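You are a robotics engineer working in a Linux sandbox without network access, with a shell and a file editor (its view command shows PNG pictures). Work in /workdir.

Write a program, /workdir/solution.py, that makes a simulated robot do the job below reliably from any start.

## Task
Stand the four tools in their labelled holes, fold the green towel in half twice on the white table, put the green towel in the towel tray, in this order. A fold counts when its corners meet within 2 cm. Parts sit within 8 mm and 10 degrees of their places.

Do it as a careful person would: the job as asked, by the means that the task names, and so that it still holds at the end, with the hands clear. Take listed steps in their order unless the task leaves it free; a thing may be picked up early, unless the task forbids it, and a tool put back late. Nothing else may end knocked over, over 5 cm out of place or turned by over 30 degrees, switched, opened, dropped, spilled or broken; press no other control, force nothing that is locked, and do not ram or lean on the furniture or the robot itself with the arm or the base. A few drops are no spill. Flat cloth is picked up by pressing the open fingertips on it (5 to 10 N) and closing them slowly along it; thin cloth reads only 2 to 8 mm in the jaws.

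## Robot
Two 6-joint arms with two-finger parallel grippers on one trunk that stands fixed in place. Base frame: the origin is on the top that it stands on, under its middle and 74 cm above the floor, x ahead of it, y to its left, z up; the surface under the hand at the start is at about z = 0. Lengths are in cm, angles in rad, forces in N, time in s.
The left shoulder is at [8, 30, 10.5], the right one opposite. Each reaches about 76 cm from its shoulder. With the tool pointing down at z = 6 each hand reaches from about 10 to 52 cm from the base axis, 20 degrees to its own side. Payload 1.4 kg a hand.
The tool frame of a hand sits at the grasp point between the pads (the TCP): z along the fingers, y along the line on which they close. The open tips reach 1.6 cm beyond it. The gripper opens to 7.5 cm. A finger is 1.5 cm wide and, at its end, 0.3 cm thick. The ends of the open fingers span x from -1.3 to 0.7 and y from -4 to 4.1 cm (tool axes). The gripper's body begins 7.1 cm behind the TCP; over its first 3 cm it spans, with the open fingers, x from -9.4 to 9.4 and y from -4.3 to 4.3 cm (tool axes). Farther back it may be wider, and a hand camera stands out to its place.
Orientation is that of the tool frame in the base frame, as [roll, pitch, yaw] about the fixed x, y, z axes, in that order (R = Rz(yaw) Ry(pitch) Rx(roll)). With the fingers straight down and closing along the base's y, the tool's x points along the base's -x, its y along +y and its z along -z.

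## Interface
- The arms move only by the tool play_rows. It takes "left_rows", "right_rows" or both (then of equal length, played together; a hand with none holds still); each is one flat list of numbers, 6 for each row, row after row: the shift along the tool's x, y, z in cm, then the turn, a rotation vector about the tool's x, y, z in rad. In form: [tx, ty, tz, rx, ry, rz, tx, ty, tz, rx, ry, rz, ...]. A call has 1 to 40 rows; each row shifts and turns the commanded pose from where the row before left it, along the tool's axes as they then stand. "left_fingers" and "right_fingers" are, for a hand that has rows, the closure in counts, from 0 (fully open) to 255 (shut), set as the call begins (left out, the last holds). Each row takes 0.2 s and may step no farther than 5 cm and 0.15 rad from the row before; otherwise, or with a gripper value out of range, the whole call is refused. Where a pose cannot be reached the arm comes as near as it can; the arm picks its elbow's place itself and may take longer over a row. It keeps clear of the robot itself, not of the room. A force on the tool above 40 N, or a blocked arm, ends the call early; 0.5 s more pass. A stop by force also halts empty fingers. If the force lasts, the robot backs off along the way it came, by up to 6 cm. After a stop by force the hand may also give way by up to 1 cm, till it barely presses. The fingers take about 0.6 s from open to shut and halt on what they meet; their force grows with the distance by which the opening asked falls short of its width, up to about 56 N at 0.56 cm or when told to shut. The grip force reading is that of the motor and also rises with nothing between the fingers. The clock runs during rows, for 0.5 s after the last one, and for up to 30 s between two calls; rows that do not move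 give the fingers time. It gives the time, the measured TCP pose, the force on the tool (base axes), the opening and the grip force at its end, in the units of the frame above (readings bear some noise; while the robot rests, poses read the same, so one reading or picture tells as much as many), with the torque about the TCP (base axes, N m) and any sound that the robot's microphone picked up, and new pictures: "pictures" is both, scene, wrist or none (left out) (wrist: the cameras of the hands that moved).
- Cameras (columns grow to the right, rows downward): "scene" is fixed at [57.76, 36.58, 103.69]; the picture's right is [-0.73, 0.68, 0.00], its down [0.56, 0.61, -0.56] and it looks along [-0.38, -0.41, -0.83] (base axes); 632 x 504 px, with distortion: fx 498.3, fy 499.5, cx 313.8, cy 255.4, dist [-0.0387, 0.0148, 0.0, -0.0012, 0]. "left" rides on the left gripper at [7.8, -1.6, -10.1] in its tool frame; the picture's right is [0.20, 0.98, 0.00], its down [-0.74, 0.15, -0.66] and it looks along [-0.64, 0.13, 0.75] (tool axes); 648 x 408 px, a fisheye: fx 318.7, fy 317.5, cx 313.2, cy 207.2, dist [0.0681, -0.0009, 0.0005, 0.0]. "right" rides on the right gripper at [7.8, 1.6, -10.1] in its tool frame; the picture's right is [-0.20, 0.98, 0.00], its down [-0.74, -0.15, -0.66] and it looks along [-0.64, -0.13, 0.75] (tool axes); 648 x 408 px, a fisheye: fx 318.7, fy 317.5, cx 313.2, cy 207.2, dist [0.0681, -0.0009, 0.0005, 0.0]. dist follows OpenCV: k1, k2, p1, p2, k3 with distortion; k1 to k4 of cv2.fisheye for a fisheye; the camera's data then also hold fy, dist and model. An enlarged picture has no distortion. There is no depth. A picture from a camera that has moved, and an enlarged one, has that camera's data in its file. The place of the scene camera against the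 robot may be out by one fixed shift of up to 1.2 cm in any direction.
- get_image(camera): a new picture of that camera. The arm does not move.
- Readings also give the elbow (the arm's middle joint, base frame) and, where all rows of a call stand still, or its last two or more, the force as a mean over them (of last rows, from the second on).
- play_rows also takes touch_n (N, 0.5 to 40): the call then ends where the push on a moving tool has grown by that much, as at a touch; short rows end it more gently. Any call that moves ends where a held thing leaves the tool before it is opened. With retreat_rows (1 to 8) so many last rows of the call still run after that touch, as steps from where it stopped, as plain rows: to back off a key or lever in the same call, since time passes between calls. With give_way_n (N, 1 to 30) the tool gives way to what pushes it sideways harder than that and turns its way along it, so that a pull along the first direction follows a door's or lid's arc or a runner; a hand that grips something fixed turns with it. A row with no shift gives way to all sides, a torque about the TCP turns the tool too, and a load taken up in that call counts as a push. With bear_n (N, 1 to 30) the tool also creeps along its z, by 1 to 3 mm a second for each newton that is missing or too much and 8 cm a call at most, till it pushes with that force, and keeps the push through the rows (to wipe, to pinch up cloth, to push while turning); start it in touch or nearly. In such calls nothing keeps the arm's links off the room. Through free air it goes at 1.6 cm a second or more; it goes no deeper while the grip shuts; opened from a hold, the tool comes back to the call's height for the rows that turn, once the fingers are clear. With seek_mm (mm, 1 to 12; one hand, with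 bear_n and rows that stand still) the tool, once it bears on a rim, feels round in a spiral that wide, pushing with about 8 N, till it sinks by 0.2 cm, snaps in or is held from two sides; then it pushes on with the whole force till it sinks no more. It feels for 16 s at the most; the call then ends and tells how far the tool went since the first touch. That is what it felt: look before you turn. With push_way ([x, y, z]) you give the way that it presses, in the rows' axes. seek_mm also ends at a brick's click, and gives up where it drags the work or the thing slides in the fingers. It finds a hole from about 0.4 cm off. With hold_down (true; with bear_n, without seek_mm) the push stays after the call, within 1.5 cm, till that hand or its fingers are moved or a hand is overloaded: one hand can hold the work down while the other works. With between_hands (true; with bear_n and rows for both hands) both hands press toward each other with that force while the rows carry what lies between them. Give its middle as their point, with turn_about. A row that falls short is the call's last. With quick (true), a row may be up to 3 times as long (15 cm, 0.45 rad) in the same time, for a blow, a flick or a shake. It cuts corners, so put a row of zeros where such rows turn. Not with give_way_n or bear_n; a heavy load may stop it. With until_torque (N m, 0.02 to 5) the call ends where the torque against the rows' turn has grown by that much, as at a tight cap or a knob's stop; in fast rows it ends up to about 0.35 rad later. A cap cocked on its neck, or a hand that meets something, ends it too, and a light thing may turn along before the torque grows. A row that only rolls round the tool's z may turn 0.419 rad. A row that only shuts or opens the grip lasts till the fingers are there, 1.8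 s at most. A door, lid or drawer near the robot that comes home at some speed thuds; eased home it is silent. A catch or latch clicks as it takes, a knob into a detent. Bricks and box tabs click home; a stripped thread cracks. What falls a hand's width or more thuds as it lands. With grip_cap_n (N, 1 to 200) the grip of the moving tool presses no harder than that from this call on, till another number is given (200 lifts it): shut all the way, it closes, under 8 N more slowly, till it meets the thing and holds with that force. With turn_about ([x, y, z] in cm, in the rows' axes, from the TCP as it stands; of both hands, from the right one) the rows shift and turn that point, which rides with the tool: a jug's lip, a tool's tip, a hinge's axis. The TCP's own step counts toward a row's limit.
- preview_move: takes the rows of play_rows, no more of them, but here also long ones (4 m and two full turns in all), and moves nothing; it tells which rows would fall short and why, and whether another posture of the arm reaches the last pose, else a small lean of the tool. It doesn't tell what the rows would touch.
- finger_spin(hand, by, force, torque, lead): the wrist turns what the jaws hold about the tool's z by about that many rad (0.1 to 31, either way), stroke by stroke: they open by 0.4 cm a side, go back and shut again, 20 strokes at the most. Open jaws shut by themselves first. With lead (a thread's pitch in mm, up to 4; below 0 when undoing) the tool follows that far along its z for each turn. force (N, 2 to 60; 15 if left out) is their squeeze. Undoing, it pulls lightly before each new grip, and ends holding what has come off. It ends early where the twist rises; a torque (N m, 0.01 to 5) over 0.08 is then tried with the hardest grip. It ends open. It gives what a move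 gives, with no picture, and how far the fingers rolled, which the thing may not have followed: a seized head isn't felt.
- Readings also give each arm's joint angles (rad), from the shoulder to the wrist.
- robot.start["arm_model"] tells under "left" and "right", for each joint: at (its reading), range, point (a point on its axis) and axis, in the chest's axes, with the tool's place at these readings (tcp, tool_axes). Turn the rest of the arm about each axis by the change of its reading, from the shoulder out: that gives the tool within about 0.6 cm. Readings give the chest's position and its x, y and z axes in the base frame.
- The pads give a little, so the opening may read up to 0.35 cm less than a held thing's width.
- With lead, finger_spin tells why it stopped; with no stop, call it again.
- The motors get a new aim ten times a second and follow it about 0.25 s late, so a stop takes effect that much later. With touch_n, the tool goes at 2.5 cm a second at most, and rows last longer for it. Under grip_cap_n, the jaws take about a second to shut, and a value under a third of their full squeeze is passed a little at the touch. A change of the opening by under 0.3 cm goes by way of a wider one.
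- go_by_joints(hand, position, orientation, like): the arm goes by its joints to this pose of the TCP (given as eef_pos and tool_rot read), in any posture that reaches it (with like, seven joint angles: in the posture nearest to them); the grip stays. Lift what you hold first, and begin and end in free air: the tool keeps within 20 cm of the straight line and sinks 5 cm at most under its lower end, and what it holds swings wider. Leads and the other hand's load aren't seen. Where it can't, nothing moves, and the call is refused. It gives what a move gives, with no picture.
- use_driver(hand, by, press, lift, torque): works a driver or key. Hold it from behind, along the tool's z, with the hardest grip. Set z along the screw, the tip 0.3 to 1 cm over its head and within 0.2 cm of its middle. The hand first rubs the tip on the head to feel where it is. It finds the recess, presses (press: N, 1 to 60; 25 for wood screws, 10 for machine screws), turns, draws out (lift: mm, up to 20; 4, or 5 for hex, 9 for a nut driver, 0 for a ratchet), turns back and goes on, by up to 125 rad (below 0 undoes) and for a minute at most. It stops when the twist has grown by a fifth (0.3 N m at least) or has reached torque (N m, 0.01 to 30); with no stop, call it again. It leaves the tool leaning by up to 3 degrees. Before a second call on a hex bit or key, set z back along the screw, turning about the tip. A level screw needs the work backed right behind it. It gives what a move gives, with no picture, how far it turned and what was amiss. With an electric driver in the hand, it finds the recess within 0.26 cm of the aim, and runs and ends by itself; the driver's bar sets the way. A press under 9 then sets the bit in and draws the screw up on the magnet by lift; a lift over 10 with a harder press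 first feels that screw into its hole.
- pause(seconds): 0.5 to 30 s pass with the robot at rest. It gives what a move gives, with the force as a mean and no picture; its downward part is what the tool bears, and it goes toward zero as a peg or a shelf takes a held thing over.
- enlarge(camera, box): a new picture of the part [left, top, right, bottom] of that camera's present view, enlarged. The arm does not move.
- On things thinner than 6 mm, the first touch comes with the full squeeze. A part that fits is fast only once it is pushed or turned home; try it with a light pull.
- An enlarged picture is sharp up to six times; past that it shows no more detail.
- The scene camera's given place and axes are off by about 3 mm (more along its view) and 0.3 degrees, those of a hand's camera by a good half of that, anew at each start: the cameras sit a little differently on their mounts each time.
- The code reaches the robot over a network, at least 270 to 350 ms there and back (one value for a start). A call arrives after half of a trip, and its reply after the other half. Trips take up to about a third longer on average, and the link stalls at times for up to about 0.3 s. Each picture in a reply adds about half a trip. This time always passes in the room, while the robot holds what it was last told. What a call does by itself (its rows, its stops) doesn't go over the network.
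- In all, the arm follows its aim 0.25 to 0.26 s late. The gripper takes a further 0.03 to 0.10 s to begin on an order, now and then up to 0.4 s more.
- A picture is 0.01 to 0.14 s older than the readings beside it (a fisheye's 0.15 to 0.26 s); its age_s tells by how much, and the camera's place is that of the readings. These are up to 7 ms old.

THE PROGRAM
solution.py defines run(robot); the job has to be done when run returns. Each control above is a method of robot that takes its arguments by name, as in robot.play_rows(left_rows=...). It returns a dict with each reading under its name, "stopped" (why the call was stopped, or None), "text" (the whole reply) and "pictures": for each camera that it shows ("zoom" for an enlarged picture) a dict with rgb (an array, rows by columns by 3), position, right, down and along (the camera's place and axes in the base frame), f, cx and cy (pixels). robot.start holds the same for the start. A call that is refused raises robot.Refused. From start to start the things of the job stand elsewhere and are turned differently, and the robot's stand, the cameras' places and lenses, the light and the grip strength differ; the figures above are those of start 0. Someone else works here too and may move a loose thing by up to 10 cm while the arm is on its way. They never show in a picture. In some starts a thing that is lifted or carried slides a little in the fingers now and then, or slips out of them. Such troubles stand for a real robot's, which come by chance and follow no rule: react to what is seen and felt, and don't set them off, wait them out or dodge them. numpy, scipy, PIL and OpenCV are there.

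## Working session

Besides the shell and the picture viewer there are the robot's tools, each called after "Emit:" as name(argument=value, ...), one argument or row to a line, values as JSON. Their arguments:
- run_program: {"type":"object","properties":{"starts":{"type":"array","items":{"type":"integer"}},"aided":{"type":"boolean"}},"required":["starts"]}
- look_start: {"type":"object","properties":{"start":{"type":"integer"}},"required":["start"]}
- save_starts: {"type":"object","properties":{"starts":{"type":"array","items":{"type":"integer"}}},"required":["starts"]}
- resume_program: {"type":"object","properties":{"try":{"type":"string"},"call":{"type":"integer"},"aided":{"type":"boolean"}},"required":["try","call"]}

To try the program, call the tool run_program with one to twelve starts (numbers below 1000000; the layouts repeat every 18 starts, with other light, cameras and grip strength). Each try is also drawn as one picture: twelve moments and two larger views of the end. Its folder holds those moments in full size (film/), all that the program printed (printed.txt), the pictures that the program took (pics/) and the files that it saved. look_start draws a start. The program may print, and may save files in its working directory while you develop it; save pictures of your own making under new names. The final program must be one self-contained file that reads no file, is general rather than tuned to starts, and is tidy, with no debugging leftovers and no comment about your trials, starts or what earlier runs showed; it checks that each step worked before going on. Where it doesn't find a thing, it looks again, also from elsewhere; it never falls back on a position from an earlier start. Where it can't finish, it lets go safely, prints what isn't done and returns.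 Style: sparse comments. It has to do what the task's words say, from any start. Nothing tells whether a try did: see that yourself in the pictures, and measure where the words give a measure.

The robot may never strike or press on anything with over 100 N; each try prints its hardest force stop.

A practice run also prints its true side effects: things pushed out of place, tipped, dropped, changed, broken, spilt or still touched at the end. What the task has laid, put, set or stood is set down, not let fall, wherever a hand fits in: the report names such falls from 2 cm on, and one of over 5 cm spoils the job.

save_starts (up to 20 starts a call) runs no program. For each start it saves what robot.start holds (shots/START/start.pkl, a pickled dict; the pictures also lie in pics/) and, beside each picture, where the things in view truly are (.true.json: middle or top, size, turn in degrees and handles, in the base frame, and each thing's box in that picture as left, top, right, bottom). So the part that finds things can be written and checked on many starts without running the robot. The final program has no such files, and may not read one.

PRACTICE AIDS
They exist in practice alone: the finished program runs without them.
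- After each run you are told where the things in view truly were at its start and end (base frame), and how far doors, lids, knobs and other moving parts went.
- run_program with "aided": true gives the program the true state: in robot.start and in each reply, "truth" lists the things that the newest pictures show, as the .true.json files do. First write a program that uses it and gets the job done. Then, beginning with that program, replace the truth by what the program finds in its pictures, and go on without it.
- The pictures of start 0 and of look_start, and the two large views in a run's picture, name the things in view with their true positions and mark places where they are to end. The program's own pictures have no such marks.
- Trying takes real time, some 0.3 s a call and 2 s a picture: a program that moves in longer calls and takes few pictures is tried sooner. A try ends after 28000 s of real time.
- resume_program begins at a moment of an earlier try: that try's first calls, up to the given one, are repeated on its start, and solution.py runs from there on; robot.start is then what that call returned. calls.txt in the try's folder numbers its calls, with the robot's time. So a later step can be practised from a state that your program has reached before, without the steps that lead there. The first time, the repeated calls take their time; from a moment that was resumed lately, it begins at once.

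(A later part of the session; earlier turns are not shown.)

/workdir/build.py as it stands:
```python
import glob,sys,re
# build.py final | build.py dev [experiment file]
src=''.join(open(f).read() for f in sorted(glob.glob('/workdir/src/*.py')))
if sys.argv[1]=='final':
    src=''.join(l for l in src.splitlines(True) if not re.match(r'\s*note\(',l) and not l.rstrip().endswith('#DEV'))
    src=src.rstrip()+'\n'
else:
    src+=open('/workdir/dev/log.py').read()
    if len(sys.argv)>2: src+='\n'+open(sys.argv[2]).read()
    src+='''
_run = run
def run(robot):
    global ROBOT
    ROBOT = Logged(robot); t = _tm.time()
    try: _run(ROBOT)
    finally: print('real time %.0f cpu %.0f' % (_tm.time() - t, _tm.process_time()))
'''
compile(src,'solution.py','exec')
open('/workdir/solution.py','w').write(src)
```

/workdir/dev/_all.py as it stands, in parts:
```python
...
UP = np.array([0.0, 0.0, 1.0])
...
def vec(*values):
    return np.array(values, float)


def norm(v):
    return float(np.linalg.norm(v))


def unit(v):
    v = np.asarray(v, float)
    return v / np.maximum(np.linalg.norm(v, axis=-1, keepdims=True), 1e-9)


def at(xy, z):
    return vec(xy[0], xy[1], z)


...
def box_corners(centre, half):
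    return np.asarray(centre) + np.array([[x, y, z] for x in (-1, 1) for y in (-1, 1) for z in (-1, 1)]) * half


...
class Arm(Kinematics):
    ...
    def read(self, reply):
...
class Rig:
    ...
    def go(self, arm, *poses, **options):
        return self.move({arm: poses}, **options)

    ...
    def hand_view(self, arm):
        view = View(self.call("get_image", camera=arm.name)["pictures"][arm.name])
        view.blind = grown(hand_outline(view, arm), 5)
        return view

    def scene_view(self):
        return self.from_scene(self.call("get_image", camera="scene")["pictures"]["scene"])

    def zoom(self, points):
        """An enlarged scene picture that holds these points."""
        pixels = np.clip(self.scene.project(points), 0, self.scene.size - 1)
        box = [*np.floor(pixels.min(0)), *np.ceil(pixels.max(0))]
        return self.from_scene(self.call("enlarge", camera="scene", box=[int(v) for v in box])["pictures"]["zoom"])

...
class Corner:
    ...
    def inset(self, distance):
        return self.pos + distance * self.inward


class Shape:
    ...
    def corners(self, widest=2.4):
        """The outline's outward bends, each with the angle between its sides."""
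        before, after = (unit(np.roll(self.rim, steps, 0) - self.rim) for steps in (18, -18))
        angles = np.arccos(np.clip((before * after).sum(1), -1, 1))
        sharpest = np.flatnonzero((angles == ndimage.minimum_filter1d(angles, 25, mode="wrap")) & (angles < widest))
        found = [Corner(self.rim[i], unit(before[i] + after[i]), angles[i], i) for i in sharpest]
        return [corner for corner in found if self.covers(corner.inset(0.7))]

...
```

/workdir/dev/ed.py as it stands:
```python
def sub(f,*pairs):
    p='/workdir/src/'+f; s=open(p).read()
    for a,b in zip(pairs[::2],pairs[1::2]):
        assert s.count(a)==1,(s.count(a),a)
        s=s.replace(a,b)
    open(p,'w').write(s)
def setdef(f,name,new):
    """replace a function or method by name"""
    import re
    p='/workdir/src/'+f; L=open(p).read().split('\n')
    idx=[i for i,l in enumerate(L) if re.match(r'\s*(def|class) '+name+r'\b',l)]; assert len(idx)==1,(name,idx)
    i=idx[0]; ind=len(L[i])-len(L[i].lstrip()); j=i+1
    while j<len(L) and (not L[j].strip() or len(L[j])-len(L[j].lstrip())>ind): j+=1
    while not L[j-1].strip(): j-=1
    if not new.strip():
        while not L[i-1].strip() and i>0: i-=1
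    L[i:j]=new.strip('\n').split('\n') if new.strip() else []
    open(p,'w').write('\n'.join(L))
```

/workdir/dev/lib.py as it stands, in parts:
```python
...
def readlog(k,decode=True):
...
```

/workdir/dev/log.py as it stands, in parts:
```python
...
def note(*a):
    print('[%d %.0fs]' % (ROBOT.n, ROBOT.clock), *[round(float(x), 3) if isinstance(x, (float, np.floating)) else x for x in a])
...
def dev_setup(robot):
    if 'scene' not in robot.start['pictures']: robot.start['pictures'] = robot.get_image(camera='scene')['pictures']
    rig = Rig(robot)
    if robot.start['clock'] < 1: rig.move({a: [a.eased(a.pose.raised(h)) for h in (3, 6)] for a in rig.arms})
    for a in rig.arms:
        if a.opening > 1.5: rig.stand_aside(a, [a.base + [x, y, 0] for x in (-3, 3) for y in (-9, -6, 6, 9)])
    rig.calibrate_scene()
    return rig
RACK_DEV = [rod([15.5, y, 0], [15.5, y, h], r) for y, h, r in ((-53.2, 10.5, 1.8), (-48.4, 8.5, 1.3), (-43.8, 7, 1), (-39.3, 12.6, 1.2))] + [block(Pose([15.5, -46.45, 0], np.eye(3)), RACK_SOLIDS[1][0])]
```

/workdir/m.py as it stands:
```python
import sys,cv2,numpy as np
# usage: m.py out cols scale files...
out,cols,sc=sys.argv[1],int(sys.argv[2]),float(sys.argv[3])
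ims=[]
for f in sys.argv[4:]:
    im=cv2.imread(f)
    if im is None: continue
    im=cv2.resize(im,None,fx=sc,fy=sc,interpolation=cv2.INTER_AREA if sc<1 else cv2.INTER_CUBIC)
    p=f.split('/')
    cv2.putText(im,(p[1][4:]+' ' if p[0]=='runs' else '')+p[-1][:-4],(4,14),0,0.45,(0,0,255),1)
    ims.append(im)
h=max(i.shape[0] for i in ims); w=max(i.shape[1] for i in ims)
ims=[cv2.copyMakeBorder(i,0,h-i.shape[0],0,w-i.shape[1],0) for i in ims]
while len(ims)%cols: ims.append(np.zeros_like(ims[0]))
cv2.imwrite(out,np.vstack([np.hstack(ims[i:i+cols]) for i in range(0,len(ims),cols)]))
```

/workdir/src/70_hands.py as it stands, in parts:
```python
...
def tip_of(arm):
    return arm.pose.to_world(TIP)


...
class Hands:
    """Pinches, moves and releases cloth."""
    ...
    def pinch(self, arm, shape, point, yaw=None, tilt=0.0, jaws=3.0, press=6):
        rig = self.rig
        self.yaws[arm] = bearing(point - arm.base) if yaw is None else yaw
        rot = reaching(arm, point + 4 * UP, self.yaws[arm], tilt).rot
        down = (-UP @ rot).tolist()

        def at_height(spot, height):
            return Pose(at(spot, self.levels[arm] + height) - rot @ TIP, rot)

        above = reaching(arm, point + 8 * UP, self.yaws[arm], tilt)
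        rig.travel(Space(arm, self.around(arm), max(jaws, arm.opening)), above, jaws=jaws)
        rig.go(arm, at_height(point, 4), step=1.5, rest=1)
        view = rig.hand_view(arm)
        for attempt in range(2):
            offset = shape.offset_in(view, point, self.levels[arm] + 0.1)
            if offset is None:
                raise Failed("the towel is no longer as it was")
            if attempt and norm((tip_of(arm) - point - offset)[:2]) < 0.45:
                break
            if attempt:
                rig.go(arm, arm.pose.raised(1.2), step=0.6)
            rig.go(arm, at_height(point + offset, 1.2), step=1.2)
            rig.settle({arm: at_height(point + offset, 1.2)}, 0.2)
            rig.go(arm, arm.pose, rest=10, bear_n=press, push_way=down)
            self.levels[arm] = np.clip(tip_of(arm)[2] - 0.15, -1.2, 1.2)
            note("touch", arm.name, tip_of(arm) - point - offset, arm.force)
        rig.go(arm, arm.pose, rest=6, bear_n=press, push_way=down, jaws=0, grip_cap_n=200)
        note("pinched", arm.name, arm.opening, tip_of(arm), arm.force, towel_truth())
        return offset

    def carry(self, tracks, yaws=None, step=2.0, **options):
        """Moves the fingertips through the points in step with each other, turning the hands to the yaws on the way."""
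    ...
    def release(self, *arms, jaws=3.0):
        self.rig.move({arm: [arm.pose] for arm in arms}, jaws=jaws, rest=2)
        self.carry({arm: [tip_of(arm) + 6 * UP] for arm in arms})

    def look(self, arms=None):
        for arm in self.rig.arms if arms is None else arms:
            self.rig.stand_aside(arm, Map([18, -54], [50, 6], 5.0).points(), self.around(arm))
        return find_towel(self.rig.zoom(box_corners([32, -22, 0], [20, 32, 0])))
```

Emit:
resume_program(
  try="006_start4",
  call=76,
  aided=true,
)

```text
start 4: the program ran to its end; ended at 229 s after 28 calls; force stops 0; side effects: tw towel is still touched; picture: runs/009_start4/film.png
truly, at the start (base frame, cm): plate cleaner bottle middle [26.1, -28.1, 5.8], turned 116.0 degrees; bed glue tube middle [33.8, -38.1, 4.6], turned 105.0 degrees; nozzle needle tube middle [26.3, -47.2, 3.7], turned 93.0 degrees; nozzle brush middle [32.8, -53.0, 1.0], turned -110.0 degrees; green towel middle [26.6, -9.2, 1.6], its own corners [[21.3, -13.7, 0.1], [30.3, -19.5, 1.0], [28.5, 3.7, 0.1], [23.9, 1.1, 0.1]], 24% lying open; white table top [15.5, -14.0, 0.0], turned -90.0 degrees; tray top [30.0, 16.4, 0.4], turned 87.0 degrees; red motor plug middle [35.3, 43.8, 0.6], turned -180.0 degrees; towel tray middle [30.0, 16.4, 1.3], turned 87.0 degrees; blue motor plug middle [40.0, 48.8, 0.6], turned -180.0 degrees; green motor plug middle [25.9, 44.8, 0.6], turned -180.0 degrees; yellow motor plug middle [30.6, 49.8, 0.6], turned -180.0 degrees
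truly, at the end (base frame, cm): plate cleaner bottle middle [15.6, -53.2, 6.2], turned 45.0 degrees; bed glue tube middle [15.5, -48.3, 5.0], turned 55.0 degrees; nozzle needle tube middle [15.6, -43.8, 4.1], turned 63.0 degrees; nozzle brush middle [15.4, -39.3, 6.9], turned -17.0 degrees; green towel middle [35.4, -6.2, 1.6], its own corners [[21.7, -13.3, 0.1], [31.6, -18.6, 1.0], [43.9, -0.2, 1.5], [38.5, 1.6, 0.1]], 26% lying open; white table top [15.5, -14.0, 0.0], turned -90.0 degrees; tray top [30.0, 16.4, 0.4], turned 87.0 degrees; towel tray middle [30.0, 16.4, 1.3], turned 87.0 degrees
[1 0s] route 1 1 2 0.14
[3 168s] scene shift [ 0.32 -0.03  0.32] [True, True]
[4 168s] 293 [([29.6, -19.6], 85), ([33.4, 4.6], 97), ([22.1, 1.2], 99), ([16.4, -11.1], 135)]
[4 168s] route 0 0 0 1.772
[7 175s] match [0.6 0.2] 0.903
[9 180s] touch right [0.   0.01 0.52] [-0.04  0.3   5.18]
[9 180s] match [0.4 0.2] 0.903
[10 183s] pinched right 0.0 [ 28.18 -17.82   0.47] [0.04 0.58 7.2 ] ([[21.8, -14.3, 0.1], [30.8, -20.5, 0.1], [28.5, 3.7, 0.1], [23.9, 1.1, 0.1]], 0.24, 5.3)
[11 190s] carried [(array([35.1 , -0.11, 52.4 ]), 0.0, array([1.32, 0.6 , 3.06]))] ([[21.9, -14.4, 0.1], [30.7, -21.0, 0.1], [28.5, 3.7, 0.1], [23.9, 1.1, 0.1]], 0.24, 5.4)
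[12 197s] carried [(array([ 35.15, -44.  ,  23.61]), 0.0, array([1.1, 0.3, 0.1]))] ([[21.9, -14.4, 0.1], [30.7, -21.0, 0.1], [28.5, 3.7, 0.1], [23.9, 1.1, 0.1]], 0.24, 5.4)
[13 197s] 304 [([29.8, -21.5], 86), ([33.5, 4.6], 96), ([22.1, 1.1], 99), ([16.6, -12.6], 134)]
[13 197s] route 0 0 0 4.181
[16 202s] match [ 0.8 -0.7] 0.891
[18 208s] touch left [-0.04  0.03  0.33] [ 0.91 -1.16  4.83]
[18 208s] match [ 0.7 -0.7] 0.892
[19 215s] pinched left 0.42 [33.14  2.08  0.29] [ 0.25 -0.36  7.47] ([[21.9, -14.4, 0.1], [30.7, -21.0, 0.1], [28.6, 3.2, 1.3], [23.9, 1.1, 0.1]], 0.24, 5.2)
[19 215s] distance 51.663
[20 219s] carried [(array([28.39, -1.19, 26.21]), 0.32, array([-0.32,  0.89, -1.69])), (array([ 28.16, -51.69,  27.64]), 0.0, array([-0.95,  1.34, -1.81]))] ([[21.7, -13.2, 0.1], [31.1, -19.1, 0.1], [27.3, -1.5, 21.0], [32.2, -0.3, 6.7]], 0.16, 28.2)
[23 222s] carried [(array([ 28.01, -53.16,  27.7 ]), 0.0, array([-0.4,  2.4, -2.9]))] ([[21.7, -13.2, 0.1], [31.1, -19.1, 0.1], [27.3, -1.5, 21.1], [31.9, -0.5, 6.7]], 0.16, 28.2)
[23 222s] stretch 51.975 None [ 0.8 -0.4 -0.2] [-0.4  2.4 -2.9] 0.32
[26 228s] carried [(array([47.29, -1.61,  1.48]), 0.32, array([ 2.9, -2.3,  1.7])), (array([ 46.88, -52.32,   1.02]), 0.0, array([-6.1,  3.4, -0.4]))] ([[21.7, -13.3, 0.1], [31.6, -18.5, 1.0], [43.9, -0.1, 1.5], [38.5, 1.6, 0.1]], 0.26, 5.9)
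[27 228s] 154 [([19.2, -15.6], 66), ([25.4, -17.9], 136), ([30.2, -18.7], 86), ([37.8, -8.2], 47), ([25.3, -2.5], 89)]
real time 128 cpu 1
```

```bash
cd /workdir && ls runs/009_start4/pics/*.png | tr '\n' ' '; python3 m.py v/m.png 3 0.8 $(ls runs/009_start4/pics/*.png | sed -n '3,5p')
```

```text
runs/009_start4/pics/100_scene.png runs/009_start4/pics/102_scene.png runs/009_start4/pics/103_zoom.png runs/009_start4/pics/106_right.png runs/009_start4/pics/114_zoom.png runs/009_start4/pics/118_left.png runs/009_start4/pics/124_right.png runs/009_start4/pics/125_zoom.png runs/009_start4/pics/127_right.png runs/009_start4/pics/128_zoom.png runs/009_start4/pics/131_zoom.png runs/009_start4/pics/132_scene.png 
```

View /workdir/v/m.png

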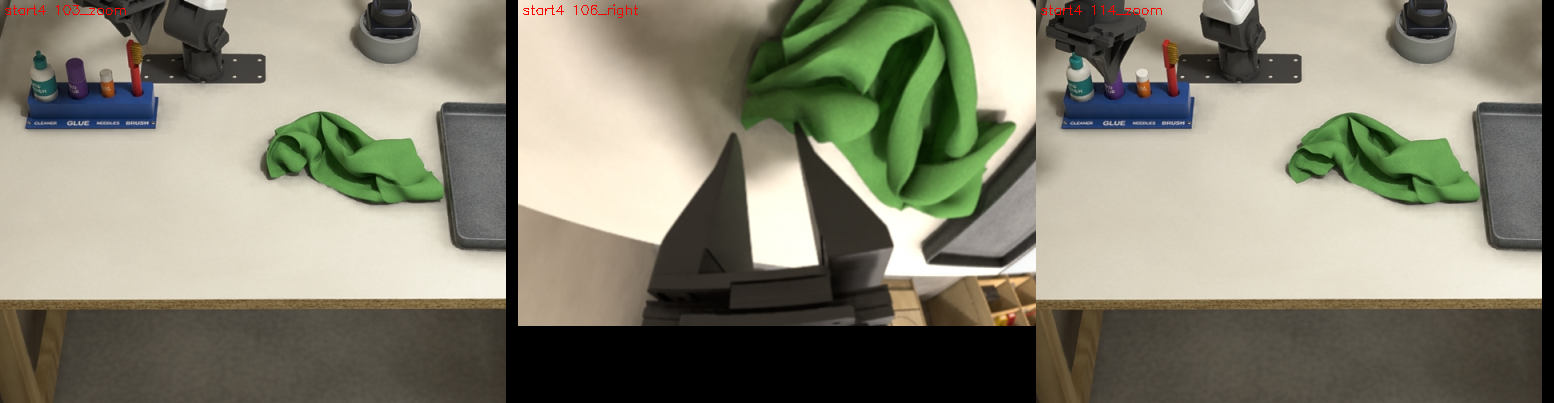

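```bash
cd /workdir && cat > dev/e5.py <<'E'
def show(s):
    cs = s.corners(); note(round(s.area), [(np.round(c.pos[:2], 1).tolist(), round(np.degrees(c.angle))) for c in cs]); return cs
def run(robot):
    rig = dev_setup(robot); L, R = rig.arms; H = Hands(rig, RACK_DEV)
    s = H.look(); cs = show(s)
    c = min(cs, key=lambda c: c.angle)
    H.pinch(R, s, c.inset(3.0), jaws=4.5)
    assert R.opening > 0.08
    A, B = R, L
    for cycle in range(4):
        sg = -1 if A is R else 1; y0 = -1 if A is R else -20
        H.carry({A: [tip_of(A) + 8 * UP, vec(35, y0, 54)]}, {A: -sg * 0.8}, rest=3)
        H.carry({A: [vec(35, y0 + sg * dy, z) for dy, z in ((7, 46), (21, 38), (41, 28), (43, 23))]}, {A: sg * 0.3})
        s = H.look([B]); cs = show(s)
        c = max(cs, key=lambda c: -sg * c.pos[1])
        H.pinch(B, s, c.inset(2.2))
        assert B.opening > 0.08
        d = norm(tip_of(L) - tip_of(R)); note("distance", d)
        H.carry({L: [tip_of(L) + 8 * UP, vec(28, -1, 30)], R: [tip_of(R) + 8 * UP, vec(28, -1 - d + 1, 30)]}, rest=3)
        for i in range(8):
            rig.hand_view(R)
            r = H.carry({R: [tip_of(R) - [0, 2.0, 0]]}, step=0.3, touch_n=6)
            note("stretch", norm(tip_of(L) - tip_of(R)), r["stopped"], L.force, R.force, L.opening)
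            if r["stopped"] or norm(tip_of(L) - tip_of(R)) > 46: break
        rig.hand_view(R); rig.zoom(box_corners([28, -23, 14], [8, 28, 16]))
        d = norm(tip_of(L) - tip_of(R)) - 1
        assert min(L.opening, R.opening) > 0.08
        if d > 41.5: break
        rig.go(A, A.pose, jaws=3, rest=2)
        H.carry({A: [vec(24, sg * 40, 30)]})
        A, B = B, A
    way = [(28, 27), (36, 18), (45, 8), (47, 0.8)]
    H.carry({L: [vec(x, -1, z) for x, z in way], R: [vec(x, -1 - d, z) for x, z in way]})
    s = H.look([]); cs = show(s)
    rig.scene_view()
E
python3 build.py dev dev/e5.py
```

```text
(no output)
```

Emit:
resume_program(
  try="006_start4",
  call=76,
  aided=true,
)

```text
start 4: the program crashed; ended at 229 s after 27 calls; force stops 0; side effects: tw towel is still touched; picture: runs/010_start4/film.png
truly, at the start (base frame, cm): plate cleaner bottle middle [26.1, -28.1, 5.8], turned 116.0 degrees; bed glue tube middle [33.8, -38.1, 4.6], turned 105.0 degrees; nozzle needle tube middle [26.3, -47.2, 3.7], turned 93.0 degrees; nozzle brush middle [32.8, -53.0, 1.0], turned -110.0 degrees; green towel middle [26.6, -9.2, 1.6], its own corners [[21.3, -13.7, 0.1], [30.3, -19.5, 1.0], [28.5, 3.7, 0.1], [23.9, 1.1, 0.1]], 24% lying open; white table top [15.5, -14.0, 0.0], turned -90.0 degrees; tray top [30.0, 16.4, 0.4], turned 87.0 degrees; red motor plug middle [35.3, 43.8, 0.6], turned -180.0 degrees; towel tray middle [30.0, 16.4, 1.3], turned 87.0 degrees; blue motor plug middle [40.0, 48.8, 0.6], turned -180.0 degrees; green motor plug middle [25.9, 44.8, 0.6], turned -180.0 degrees; yellow motor plug middle [30.6, 49.8, 0.6], turned -180.0 degrees
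truly, at the end (base frame, cm): plate cleaner bottle middle [15.6, -53.2, 6.2], turned 45.0 degrees; bed glue tube middle [15.5, -48.3, 5.0], turned 55.0 degrees; nozzle needle tube middle [15.6, -43.8, 4.1], turned 63.0 degrees; nozzle brush middle [15.4, -39.3, 6.9], turned -17.0 degrees; green towel middle [37.7, -37.0, 8.3], its own corners [[37.3, -48.0, 3.1], [35.5, -43.5, 22.1], [37.9, -41.3, 0.1], [35.1, -19.6, 1.1]], 21% lying open; white table top [15.5, -14.0, 0.0], turned -90.0 degrees; tray top [30.0, 16.4, 0.4], turned 87.0 degrees; towel tray middle [30.0, 16.4, 1.3], turned 87.0 degrees
[1 0s] route 1 1 2 0.14
[3 168s] scene shift [ 0.32 -0.03  0.32] [True, True]
[4 168s] 293 [([29.6, -19.6], 85), ([33.4, 4.6], 97), ([22.1, 1.2], 99), ([16.4, -11.1], 135)]
[4 168s] route 0 0 0 1.524
[7 175s] match [0.8 0.3] 0.861
[9 180s] touch right [-0.08 -0.04  0.68] [-0.18 -0.05  5.35]
[9 180s] match [0.5 0.3] 0.866
[10 187s] pinched right 0.38 [ 27.82 -17.55   0.62] [-0.86  0.26  7.34] ([[21.7, -13.3, 0.1], [27.7, -18.2, 0.0], [28.5, 3.7, 0.1], [23.9, 1.1, 0.1]], 0.23, 5.3)
[11 194s] carried [(array([35.31, -0.51, 52.12]), 0.36, array([ 1.25, -0.12,  0.52]))] ([[39.1, -1.4, 33.0], [36.1, 0.2, 50.9], [37.7, -3.9, 26.4], [31.4, 5.9, 13.8]], 0.1, 53.5)
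[12 201s] carried [(array([ 35.56, -43.51,  23.29]), 0.36, array([-1.2,  1.7, -1.9]))] ([[37.9, -47.2, 3.0], [35.5, -43.4, 22.2], [38.0, -41.2, 0.1], [33.6, -18.9, 0.5]], 0.21, 24.7)
[13 201s] 490 [([8.9, -48.1], 77), ([34.0, -48.7], 74), ([42.4, -42.3], 114), ([39.6, -19.3], 114), ([33.7, -19.2], 93)]
[13 201s] route 0 0 0 4.162
[16 209s] match [ 0.1 -1. ] 0.944
[20 216s] touch left [ 0.33 -0.76  0.87] [ 1.   -1.21  3.35]
[20 216s] match [-0.3 -0.3] 0.949
[26 225s] touch left [ 0.45 -0.69  0.9 ] [ 2.38 -3.72  2.83]
[27 229s] pinched left 0.01 [ 35.82 -22.21   0.8 ] [ 1.07 -1.99  6.24] ([[37.3, -48.0, 3.1], [35.5, -43.5, 22.1], [37.9, -41.3, 0.1], [35.1, -19.6, 1.1]], 0.21, 24.6)
real time 131 cpu 1
Traceback (most recent call last):
  File "solution.py", line 1430, in run
    try: _run(ROBOT)
         ~~~~^^^^^^^
  File "solution.py", line 1406, in run
    assert B.opening > 0.08
           ^^^^^^^^^^^^^^^^
AssertionError
```

```bash
cd /workdir && ls runs/010_start4/pics/*.png runs/010_start4/film/* | tr '\n' ' '; python3 m.py v/m.png 3 0.8 $(ls runs/010_start4/pics/*.png | sed -n '5,6p') $(ls runs/010_start4/film/*.png | sed -n '7p;8p;11p;12p'); cat > dev/a26.py <<'E'
exec(open('/workdir/dev/lib.py').read())
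L=readlog(int(sys.argv[1]),False)
for n in map(int,sys.argv[2:]):
    print(n,L[n][1],{k:(v if 'rows' not in k else len(v)//6) for k,v in L[n][2].items()}); print('\n'.join(l for l in L[n][3]['text'].split('\n') if not l.startswith(('chest','truth'))  and 'elbow' not in l)[:900])
E
python3 dev/a26.py 10 26 27
```

```text
runs/010_start4/film/00_160s.png runs/010_start4/film/01_162s.png runs/010_start4/film/02_162s.png runs/010_start4/film/03_169s.png runs/010_start4/film/04_180s.png runs/010_start4/film/05_180s.png runs/010_start4/film/06_194s.png runs/010_start4/film/07_194s.png runs/010_start4/film/08_207s.png runs/010_start4/film/09_219s.png runs/010_start4/film/10_219s.png runs/010_start4/film/11_229s.png runs/010_start4/pics/100_scene.png runs/010_start4/pics/102_scene.png runs/010_start4/pics/103_zoom.png runs/010_start4/pics/106_right.png runs/010_start4/pics/114_zoom.png runs/010_start4/pics/118_left.png 26 play_rows {'bear_n': 6, 'push_way': [0.5012130046737979, -3.169032034205023e-17, 0.8653239416229412], 'left_rows': 11}
clock: 225.0
left_eef_pos: [35.19, -20.96, 2.36]
left_tool_rot: [3.141, 0.569, 2.1]
left_ft_force: [1.5, -3.4, 4.9]
left_mean force: [2.38, -3.72, 2.83]
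left_torque: [0.05, 0.08, -0.03]
left_gripper_width: 2.96
left_finger_force: 0.1
left_joint angles: [1.052, 1.002, 0.0, 0.799, 0.771, 1.576, 0.009]
right_eef_pos: [35.2, -43.46, 24.81]
right_tool_rot: [-3.112, 0.363, 2.859]
right_ft_force: [0.3, 0.5, -0.7]
right_mean force: [-0.64, 0.29, -0.74]
right_torque: [-0.03, -0.03, 0.04]
right_gripper_width: 0.36
right_finger_force: 17.5
right_joint angles: [-0.424, 0.136, 0.0, 1.173, 1.47, 1.55, -0.133]
left joints allow a turn about the tool's z of: [2.094, -2.094]
27 play_rows {'bear_n': 6, 'push_way': [0.5012130046737979, -3.169032034205023e-17, 0.8653239416229412], 'grip_cap_n': 200, 'left_rows': 7, 'left_fingers': 255}
clock: 229.1
left_eef_pos: [35.44, -21.56, 2.23]
left_tool_rot: [3.141, 0.609, 2.1]
left_ft_force: [0.1, -0.3, 6.2]
left_mean force: [1.07, -1.99, 6.24]
left_torque: [0.02, 0.05, 0.02]
left_gripper_width: 0.01
left_finger_force: 40.9
left_joint angles: [1.052, 0.986, 0.0, 0.848, 0.698, 1.576, 0.009]
right_eef_pos: [35.2, -43.46, 24.82]
right_tool_rot: [-3.112, 0.363, 2.859]
right_ft_force: [-0.9, 0.4, -0.3]
right_mean force: [-0.3, 0.42, -0.89]
right_torque: [0.0, 0.0, -0.01]
right_gripper_width: 0.36
right_finger_force: 17.1
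right_joint angles: [-0.424, 0.136, 0.0, 1.171, 1.47, 1.55, -0.133]
left joints allow a turn about the tool's z of: [2.094, -2.094]
```

View /workdir/v/m.png

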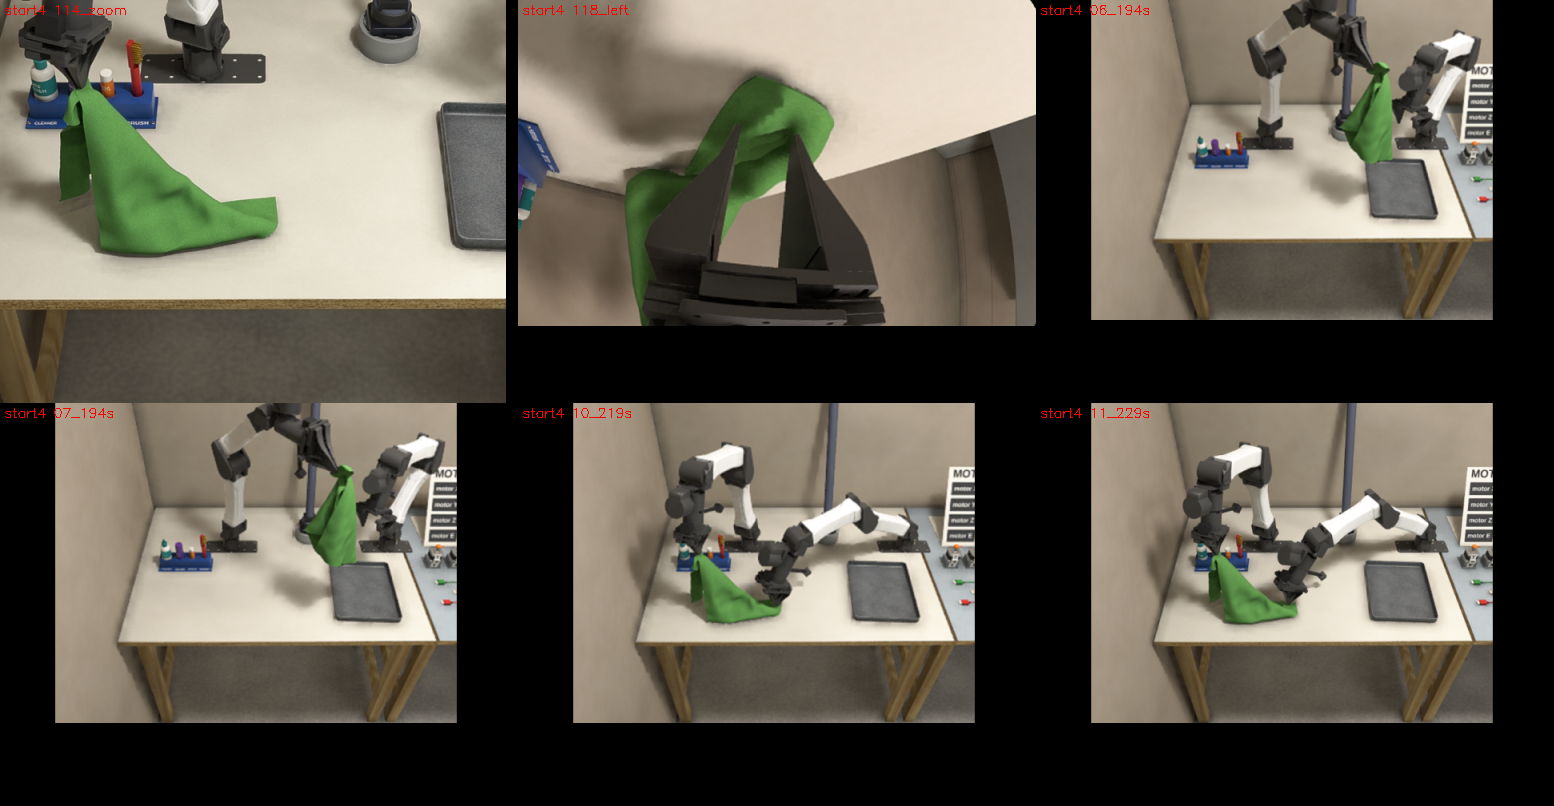

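```bash
cd /workdir && python3 dev/a26.py 10 10 | grep -v joint; python3 - <<'E'
exec(open('/workdir/dev/ed.py').read())
sub('70_hands.py','''        rig.go(arm, arm.pose, rest=6, bear_n=press, push_way=down, jaws=0, grip_cap_n=200)
''','''        rig.go(arm, arm.pose, rest=6, bear_n=press, push_way=down, jaws=0, grip_cap_n=7)
        note("shut", arm.opening)
        rig.go(arm, arm.pose, rest=1, jaws=0, grip_cap_n=200)
''','press=6','press=8')
E
cat > dev/e5.py <<'E'
def show(s):
    cs = s.corners(); note(round(s.area), [(np.round(c.pos[:2], 1).tolist(), round(np.degrees(c.angle))) for c in cs]); return cs
def run(robot):
    rig = dev_setup(robot); L, R = rig.arms; H = Hands(rig, RACK_DEV)
    s = H.look(); cs = show(s)
    c = min(cs, key=lambda c: norm(c.pos - L.base))
    H.pinch(L, s, c.inset(2.5), jaws=3.5)
    assert L.opening > 0.08
    A, B = L, R
    for cycle in range(4):
        sg = -1 if A is R else 1; p0 = vec(29, -2, 0) if A is R else vec(27, -23, 0); u = unit([0.3, sg, 0])
        H.carry({A: [tip_of(A) + 8 * UP, p0 + 54 * UP]}, {A: -sg * 0.8}, rest=3)
        H.carry({A: [p0 + u * dy + z * UP for dy, z in ((7, 46), (21, 38), (39, 28), (40, 24))]}, {A: sg * 0.1})
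        s = H.look([B]); cs = show(s)
        c = min(cs, key=lambda c: c.pos @ u)
        H.pinch(B, s, c.inset(2.2))
        assert B.opening > 0.08
        d = norm(tip_of(L) - tip_of(R)); note("distance", d)
        H.carry({L: [tip_of(L) + 8 * UP, vec(32, 10, 32)], R: [tip_of(R) + 8 * UP, vec(32, 10 - d + 1, 32)]}, rest=3)
        for i in range(8):
            rig.hand_view(R)
            r = H.carry({R: [tip_of(R) - [0, 2.0, 0]]}, step=0.3, touch_n=6)
            note("stretch", norm(tip_of(L) - tip_of(R)), r["stopped"], L.force, R.force, L.opening)
            if r["stopped"] or norm(tip_of(L) - tip_of(R)) > 46: break
        rig.hand_view(R); rig.zoom(box_corners([32, -13, 16], [8, 28, 18]))
        d = norm(tip_of(L) - tip_of(R)) - 1
        assert min(L.opening, R.opening) > 0.08
        if d > 41.5: break
        rig.go(A, A.pose, jaws=3, rest=2)
        H.carry({A: [vec(24, sg * 40, 30)]})
        A, B = B, A
    way = [(26, 28), (34, 19), (45, 8), (47, 0.8)]
    H.carry({L: [vec(x, -1, z) for x, z in way], R: [vec(x, -1 - d, z) for x, z in way]})
    s = H.look([]); cs = show(s)
    rig.scene_view()
E
python3 build.py dev dev/e5.py
```

```text
10 play_rows {'bear_n': 6, 'push_way': [0.0, 0.0, 1.0], 'grip_cap_n': 200, 'right_rows': 7, 'right_fingers': 255}
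clock: 187.1
left_eef_pos: [16.51, 19.27, 18.11]
left_tool_rot: [3.133, 0.333, 2.342]
left_ft_force: [-0.5, -0.7, 0.6]
left_mean force: [0.22, -0.19, 0.04]
left_torque: [0.02, -0.02, 0.02]
left_gripper_width: 7.49
left_finger_force: 0.0
right_eef_pos: [28.0, -17.46, 2.22]
right_tool_rot: [3.136, -0.002, -2.615]
right_ft_force: [0.0, -0.7, 7.8]
right_mean force: [-0.86, 0.26, 7.34]
right_torque: [0.01, -0.06, -0.01]
right_gripper_width: 0.38
right_finger_force: 18.3
```

Emit:
resume_program(
  try="006_start4",
  call=76,
  aided=true,
)

```text
start 4: the program crashed; ended at 209 s after 18 calls; force stops 0; side effects: tw towel is still touched; picture: runs/011_start4/film.png
truly, at the start (base frame, cm): plate cleaner bottle middle [26.1, -28.1, 5.8], turned 116.0 degrees; bed glue tube middle [33.8, -38.1, 4.6], turned 105.0 degrees; nozzle needle tube middle [26.3, -47.2, 3.7], turned 93.0 degrees; nozzle brush middle [32.8, -53.0, 1.0], turned -110.0 degrees; green towel middle [26.6, -9.2, 1.6], its own corners [[21.3, -13.7, 0.1], [30.3, -19.5, 1.0], [28.5, 3.7, 0.1], [23.9, 1.1, 0.1]], 24% lying open; white table top [15.5, -14.0, 0.0], turned -90.0 degrees; tray top [30.0, 16.4, 0.4], turned 87.0 degrees; red motor plug middle [35.3, 43.8, 0.6], turned -180.0 degrees; towel tray middle [30.0, 16.4, 1.3], turned 87.0 degrees; blue motor plug middle [40.0, 48.8, 0.6], turned -180.0 degrees; green motor plug middle [25.9, 44.8, 0.6], turned -180.0 degrees; yellow motor plug middle [30.6, 49.8, 0.6], turned -180.0 degrees
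truly, at the end (base frame, cm): plate cleaner bottle middle [15.6, -53.2, 6.2], turned 45.0 degrees; bed glue tube middle [15.5, -48.3, 5.0], turned 55.0 degrees; nozzle needle tube middle [15.6, -43.8, 4.1], turned 63.0 degrees; nozzle brush middle [15.4, -39.3, 6.9], turned -17.0 degrees; green towel middle [39.3, 13.2, 12.1], its own corners [[41.5, 5.9, 0.8], [39.4, 5.1, 0.1], [37.0, 16.5, 9.4], [39.1, 13.9, 16.7]], 19% lying open; white table top [15.5, -14.0, 0.0], turned -90.0 degrees; tray top [30.0, 16.4, 0.4], turned 87.0 degrees; towel tray middle [30.0, 16.4, 1.3], turned 87.0 degrees; red motor plug middle [35.3, 43.8, 0.6], turned -180.0 degrees; green motor plug middle [25.9, 44.8, 0.6], turned -180.0 degrees; blue motor plug middle [40.0, 48.8, 0.6], turned -180.0 degrees; yellow motor plug middle [30.6, 49.8, 0.6], turned -180.0 degrees
[1 0s] route 1 1 2 0.14
[3 168s] scene shift [ 0.32 -0.03  0.32] [True, True]
[4 168s] 293 [([29.6, -19.6], 85), ([33.4, 4.6], 97), ([22.1, 1.2], 99), ([16.4, -11.1], 135)]
[4 168s] route 0 0 0 3.875
[7 175s] match [1.5 0.1] 0.83
[10 181s] touch left [ 0.05 -0.07  0.42] [ 0.38 -1.68  6.27]
[10 181s] match [1.4 0.2] 0.83
[11 185s] shut 1.15
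[12 186s] pinched left 0.32 [25.96  0.03  0.4 ] [ 0.13 -0.07  8.66] ([[21.3, -13.7, 0.1], [30.3, -19.5, 1.0], [28.3, 3.7, 0.1], [23.7, 1.3, 0.1]], 0.24, 5.8)
[13 194s] carried [(array([ 28.14, -23.31,  51.62]), 0.29, array([ 0.86, -1.05,  1.26]))] ([[32.9, -25.7, 23.8], [29.2, -28.0, 21.9], [31.0, -20.7, 37.4], [29.5, -24.1, 46.0]], 0.1, 54.7)
[14 200s] carried [(array([38.47, 14.42, 23.87]), 0.29, array([ 2.9, -1.5,  2.1]))] ([[41.4, 5.9, 0.7], [39.4, 5.1, 0.1], [36.6, 16.6, 9.7], [39.1, 13.8, 16.8]], 0.19, 27.5)
[15 200s] 131 [([23.9, 15.0], 31), ([28.6, 5.9], 129), ([39.9, 2.4], 90), ([41.0, 11.7], 101)]
[15 200s] route 0 0 0 1.807
[18 209s] match [2.5 0.7] 0.791
real time 85 cpu 1
Traceback (most recent call last):
  File "solution.py", line 1432, in run
    try: _run(ROBOT)
         ~~~~^^^^^^^
  File "solution.py", line 1407, in run
    H.pinch(B, s, c.inset(2.2))
    ~~~~~~~^^^^^^^^^^^^^^^^^^^^
  File "solution.py", line 1310, in pinch
    raise Failed("the towel is no longer as it was")
<run_path>.Failed: the towel is no longer as it was
```

```bash
cd /workdir && cat > dev/e5.py <<'E'
def show(s):
    cs = s.corners(); note(round(s.area), [(np.round(c.pos[:2], 1).tolist(), round(np.degrees(c.angle))) for c in cs]); return cs
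def run(robot):
    rig = dev_setup(robot); L, R = rig.arms; H = Hands(rig, RACK_DEV)
    A, B = L, R; H.yaws[L] = -0.8
    length = 31
    for cycle in range(4):
        sg = -1 if A is R else 1; p0 = vec(29, -1, 0) if A is R else vec(27, -20, 0); u = unit([0.3, sg, 0])
        for k in range(3):
            H.carry({A: [tip_of(A) + 3 * UP, p0 + (length + 7) * UP]}, {A: -sg * 0.8}, rest=3)
            H.carry({A: [p0 + length * (u * dy + z * UP) for dy, z in ((.15, .98), (.45, .8), (.85, .6), (.87, .5))]}, {A: sg * 0.1})
            s = H.look([B]); cs = show(s)
            c = min(cs, key=lambda c: c.pos @ u + 3 * abs(c.angle - 1.5))
            length = min(47, 1.14 * norm(c.pos - tip_of(A))); note("length", length)
            if (c.pos - p0) @ u > 9: continue
            H.pinch(B, s, c.inset(2.2))
            if B.opening > 0.08: break
            H.release(B); H.look([B])
        assert B.opening > 0.08
        d = norm(tip_of(L) - tip_of(R)); note("distance", d)
        H.carry({L: [tip_of(L) + 8 * UP, vec(32, 10, 32)], R: [tip_of(R) + 8 * UP, vec(32, 10 - d + 1, 32)]}, rest=3)
        for i in range(6):
            rig.hand_view(R)
            r = H.carry({R: [at(tip_of(R), 31.5) - [0, 2.0, 0]]}, step=0.3, touch_n=6)
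            note("stretch", norm(tip_of(L) - tip_of(R)), r["stopped"], L.force, R.force, L.opening)
            if r["stopped"] or norm(tip_of(L) - tip_of(R)) > 46: break
        rig.hand_view(R); rig.zoom(box_corners([32, -13, 16], [8, 28, 18]))
        d = norm(tip_of(L) - tip_of(R)) - 1
        assert min(L.opening, R.opening) > 0.08
        if d > 41.5: break
        rig.go(A, A.pose, jaws=3, rest=2)
        H.carry({A: [vec(24, sg * 35, 30)]})
        A, B, length = B, A, 46
    way = [(26, 28), (34, 19), (45, 8), (47, 0.8)]
    H.carry({L: [vec(x, -1, z) for x, z in way], R: [vec(x, -1 - d, z) for x, z in way]})
    s = H.look([]); cs = show(s)
    rig.scene_view()
E
python3 build.py dev dev/e5.py; tail -22 runs/011_start4/calls.txt | cut -c1-150
```

```text
73 153.1 s play_rows
74 158.1 s play_rows
75 160.0 s play_rows
76 161.6 s play_rows
77 162.0 s get_image
78 168.2 s play_rows
79 168.5 s get_image
80 169.2 s enlarge
81 173.0 s play_rows
82 174.7 s play_rows
83 175.0 s get_image
84 176.7 s play_rows
85 177.7 s play_rows
86 180.8 s play_rows
87 184.8 s play_rows
88 186.1 s play_rows
89 193.7 s play_rows
90 199.6 s play_rows
91 200.0 s enlarge
92 207.1 s play_rows
93 208.7 s play_rows
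94 209.1 s get_image
```

Emit:
resume_program(
  try="011_start4",
  call=90,
  aided=true,
)

```text
start 4: the program ran to its end; ended at 438 s after 106 calls; force stops 0; side effects: tw towel is still touched; picture: runs/012_start4/film.png
truly, at the start (base frame, cm): plate cleaner bottle middle [26.1, -28.1, 5.8], turned 116.0 degrees; bed glue tube middle [33.8, -38.1, 4.6], turned 105.0 degrees; nozzle needle tube middle [26.3, -47.2, 3.7], turned 93.0 degrees; nozzle brush middle [32.8, -53.0, 1.0], turned -110.0 degrees; green towel middle [26.6, -9.2, 1.6], its own corners [[21.3, -13.7, 0.1], [30.3, -19.5, 1.0], [28.5, 3.7, 0.1], [23.9, 1.1, 0.1]], 24% lying open; white table top [15.5, -14.0, 0.0], turned -90.0 degrees; tray top [30.0, 16.4, 0.4], turned 87.0 degrees; red motor plug middle [35.3, 43.8, 0.6], turned -180.0 degrees; towel tray middle [30.0, 16.4, 1.3], turned 87.0 degrees; blue motor plug middle [40.0, 48.8, 0.6], turned -180.0 degrees; green motor plug middle [25.9, 44.8, 0.6], turned -180.0 degrees; yellow motor plug middle [30.6, 49.8, 0.6], turned -180.0 degrees
truly, at the end (base frame, cm): plate cleaner bottle middle [15.6, -53.2, 6.2], turned 45.0 degrees; bed glue tube middle [15.5, -48.3, 5.0], turned 55.0 degrees; nozzle needle tube middle [15.6, -43.8, 4.1], turned 63.0 degrees; nozzle brush middle [15.4, -39.3, 6.9], turned -17.0 degrees; green towel middle [46.0, -23.2, 1.0], its own corners [[29.1, -28.7, 0.1], [47.2, -47.7, 0.9], [36.3, -18.8, 0.1], [46.4, -0.4, 0.7]], 52% lying open; white table top [15.5, -14.0, 0.0], turned -90.0 degrees; tray top [30.0, 16.4, 0.4], turned 87.0 degrees; towel tray middle [30.0, 16.4, 1.3], turned 87.0 degrees
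12)]
[81 392s] length 42.457
[81 392s] route 0 0 0 3.987
[84 398s] match [-0.3  0.2] 0.963
[86 403s] touch right [0.07 0.03 0.19] [0.52 0.16 5.78]
[86 403s] match [-0.3  0.2] 0.965
[87 407s] shut 1.21
[88 408s] pinched right 0.91 [ 30.76 -13.25   0.1 ] [-0.77 -0.16  9.13] ([[38.3, -1.4, 0.1], [30.8, -15.7, 0.1], [38.1, 14.9, 0.9], [36.2, 14.6, 21.1]], 0.37, 22.1)
[88 408s] distance 35.107
[89 413s] carried [(array([32.21, 10.05, 31.65]), 0.17, array([ 0.25, -0.43, -0.2 ])), (array([ 32.12, -23.5 ,  30.29]), 0.17, array([-0.23,  0.54, -0.93]))] ([[35.3, -11.0, 6.8], [32.5, -25.2, 28.8], [32.8, 1.0, 7.4], [30.6, 10.3, 30.3]], 0.25, 32.8)
[91 416s] carried [(array([ 32.19, -25.55,  31.68]), 0.17, array([-1.6, -0.7, -3.4]))] ([[34.8, -12.9, 8.1], [32.5, -27.3, 30.2], [33.1, -1.3, 8.3], [30.6, 10.3, 30.3]], 0.24, 33.3)
[91 416s] stretch 35.591 None [ 1.1 -0.4  0.9] [-1.6 -0.7 -3.4] 0.17
[93 419s] carried [(array([ 32.14, -27.65,  31.65]), 0.17, array([-0.7,  1.2, -2.9]))] ([[35.0, -13.6, 8.6], [32.5, -29.4, 30.3], [33.1, -2.4, 8.7], [30.6, 10.3, 30.4]], 0.22, 33.2)
[93 419s] stretch 37.696 None [ 1.2 -0.9  0.5] [-0.7  1.2 -2.9] 0.17
[95 422s] carried [(array([ 32.04, -29.6 ,  31.53]), 0.17, array([1.1, 0.8, 1.5]))] ([[33.3, -14.4, 9.0], [32.4, -31.4, 30.3], [35.1, -3.3, 9.3], [30.6, 10.4, 30.5]], 0.2, 33.1)
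[95 422s] stretch 39.642 None [ 0.4 -1.8  0.5] [1.1 0.8 1.5] 0.17
[97 424s] carried [(array([ 32.19, -31.48,  31.44]), 0.17, array([0.7, 1. , 3.2]))] ([[32.5, -15.1, 9.9], [32.6, -33.2, 30.3], [36.6, -4.4, 10.5], [30.6, 10.5, 30.5]], 0.2, 32.9)
[97 424s] stretch 41.477 None [-0.1 -0.2  0.5] [0.7 1.  3.2] 0.17
[99 427s] carried [(array([ 32.18, -33.21,  31.48]), 0.17, array([0.6, 1.3, 0.6]))] ([[32.5, -15.8, 10.8], [32.5, -34.9, 30.4], [37.0, -5.7, 11.6], [30.5, 10.3, 30.2]], 0.22, 32.9)
[99 427s] stretch 43.078 None [ 0.  -0.5  1.3] [0.6 1.3 0.6] 0.17
[101 430s] carried [(array([ 32.17, -34.76,  31.49]), 0.17, array([ 0.8,  3. , -0.2]))] ([[32.4, -16.4, 11.7], [32.5, -36.5, 30.5], [37.0, -7.0, 12.5], [30.5, 10.1, 30.3]], 0.22, 33.2)
[101 430s] stretch 44.365 None [ 0.5 -2.9  0.9] [ 0.8  3.  -0.2] 0.17
[104 437s] carried [(array([47.55, -1.35,  1.61]), 0.17, array([-0.8, -2.7,  0.2])), (array([ 47.04, -46.25,   1.88]), 0.17, array([0.2, 2.4, 1.1]))] ([[29.6, -28.2, 0.1], [47.2, -47.7, 0.9], [36.4, -18.8, 0.2], [46.4, -0.4, 0.7]], 0.51, 2.9)
[105 437s] 545 [([29.5, -28.7], 96), ([41.6, -39.6], 136), ([49.0, -42.9], 76), ([47.3, -0.7], 59)]
real time 573 cpu 4
```

```bash
cd /workdir && grep -v "carried\|route\|match" runs/012_start4/printed.txt | head -60 | cut -c1-230; python3 m.py v/m.png 4 0.6 $(ls runs/012_start4/pics/*zoom.png) $(ls runs/012_start4/pics/*right.png | tail -5 | sed -n '1p;3p;4p;5p')
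```

```text
[2 0s] scene shift [ 0.32 -0.03  0.32] [True, True]
[5 212s] 430 [([21.0, -10.8], 111), ([34.6, -15.1], 117), ([37.0, 11.4], 116)]
[5 212s] length 30.29
[10 224s] touch right [-0.17  0.12  0.38] [-0.37  0.79  6.26]
[11 228s] shut 0.85
[12 229s] pinched right 0.27 [24.13 -9.06  0.41] [-0.02  0.71 10.32] ([[32.3, -14.8, 0.7], [31.9, -13.5, 0.1], [34.2, 6.5, 0.5], [33.7, 4.4, 8.4]], 0.23, 18.5)
[12 229s] distance 23.68
[15 237s] stretch 24.419 None [-0.4 -0.8  0.2] [ 0.  -1.2 -2.8] 0.25
[17 240s] stretch 26.277 None [ 0.7 -0.3  1.3] [1.7 1.6 3.6] 0.25
[19 243s] stretch 27.823 None [-0.2 -1.5  0.8] [1.2 2.  1.1] 0.26
[21 246s] stretch 28.741 None [ 0.5 -2.5  1.3] [ 0.7  3.5 -1.7] 0.26
[23 249s] stretch 28.105 stopped in row 7 (right hand): the force on the tool changed by as much as was asked; the commanded pose now lies on the row's line, as far along as the tool got [ 0.3 -0.9  0.1] [ 0.9  0.7 -0.3] 0.26
[30 266s] 329 [([17.1, -43.9], 52), ([41.0, -44.5], 62), ([43.5, -36.4], 112), ([39.9, -20.2], 93), ([32.3, -20.9], 87)]
[30 266s] length 34.544
[33 277s] 353 [([40.5, -33.2], 94), ([35.1, -3.7], 100), ([27.9, -6.3], 92), ([20.8, -31.5], 61)]
[33 277s] length 35.486
[41 294s] touch left [-0.01 -0.03  0.46] [ 2.39 -3.08  4.63]
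[42 301s] shut 0.0
[43 303s] pinched left 0.0 [35.71 -6.48  0.4 ] [-0.02 -0.36  8.95] ([[36.7, -31.1, 1.2], [38.9, -31.2, 7.7], [36.4, -7.3, 0.0], [29.2, -4.7, 0.5]], 0.21, 18.3)
[50 322s] 368 [([33.1, -36.7], 114), ([39.6, -34.2], 116), ([36.3, -4.4], 102), ([28.5, -6.1], 90), ([20.7, -32.7], 64)]
[50 322s] length 36.105
[56 335s] touch left [-0.02 -0.19  0.38] [ 1.98 -2.91  4.21]
[57 339s] shut 0.21
[58 340s] pinched left 0.21 [29.99 -7.65  0.32] [ 0.82 -0.7   9.62] ([[36.1, -31.3, 1.9], [39.2, -32.5, 8.5], [37.9, -7.5, 0.1], [28.9, -6.7, 1.4]], 0.21, 18.7)
[58 340s] distance 29.928
[61 348s] stretch 30.468 None [-0.9 -1.1  0.5] [0.  1.1 2.8] 0.18
[63 351s] stretch 32.386 None [-0.1 -0.7 -1.2] [ 0.1  0.1 -0.6] 0.18
[65 354s] stretch 34.198 None [ 0.6 -0.1 -0.5] [ 2.5 -0.3  3. ] 0.18
[67 357s] stretch 36.162 None [ 1.  -1.1 -0.3] [0.8 1.2 0.8] 0.18
[69 359s] stretch 37.755 None [ 0.5 -0.4 -0.1] [ 0.3  1.6 -0.9] 0.18
[71 362s] stretch 38.813 None [-1.9  0.7 -3.5] [0.8 2.7 0.8] 0.18
[78 379s] 325 [([32.2, -10.3], 93), ([41.3, 11.8], 96), ([23.1, 15.2], 53)]
[78 379s] length 41.782
[81 392s] 494 [([21.1, 15.4], 57), ([23.6, -8.0], 134), ([30.8, -15.9], 94), ([44.4, 11.2], 112)]
[81 392s] length 42.457
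[86 403s] touch right [0.07 0.03 0.19] [0.52 0.16 5.78]
[87 407s] shut 1.21
[88 408s] pinched right 0.91 [ 30.76 -13.25   0.1 ] [-0.77 -0.16  9.13] ([[38.3, -1.4, 0.1], [30.8, -15.7, 0.1], [38.1, 14.9, 0.9], [36.2, 14.6, 21.1]], 0.37, 22.1)
[88 408s] distance 35.107
[91 416s] stretch 35.591 None [ 1.1 -0.4  0.9] [-1.6 -0.7 -3.4] 0.17
[93 419s] stretch 37.696 None [ 1.2 -0.9  0.5] [-0.7  1.2 -2.9] 0.17
[95 422s] stretch 39.642 None [ 0.4 -1.8  0.5] [1.1 0.8 1.5] 0.17
[97 424s] stretch 41.477 None [-0.1 -0.2  0.5] [0.7 1.  3.2] 0.17
[99 427s] stretch 43.078 None [ 0.  -0.5  1.3] [0.6 1.3 0.6] 0.17
[101 430s] stretch 44.365 None [ 0.5 -2.9  0.9] [ 0.8  3.  -0.2] 0.17
[105 437s] 545 [([29.5, -28.7], 96), ([41.6, -39.6], 136), ([49.0, -42.9], 76), ([47.3, -0.7], 59)]
real time 573 cpu 4
```

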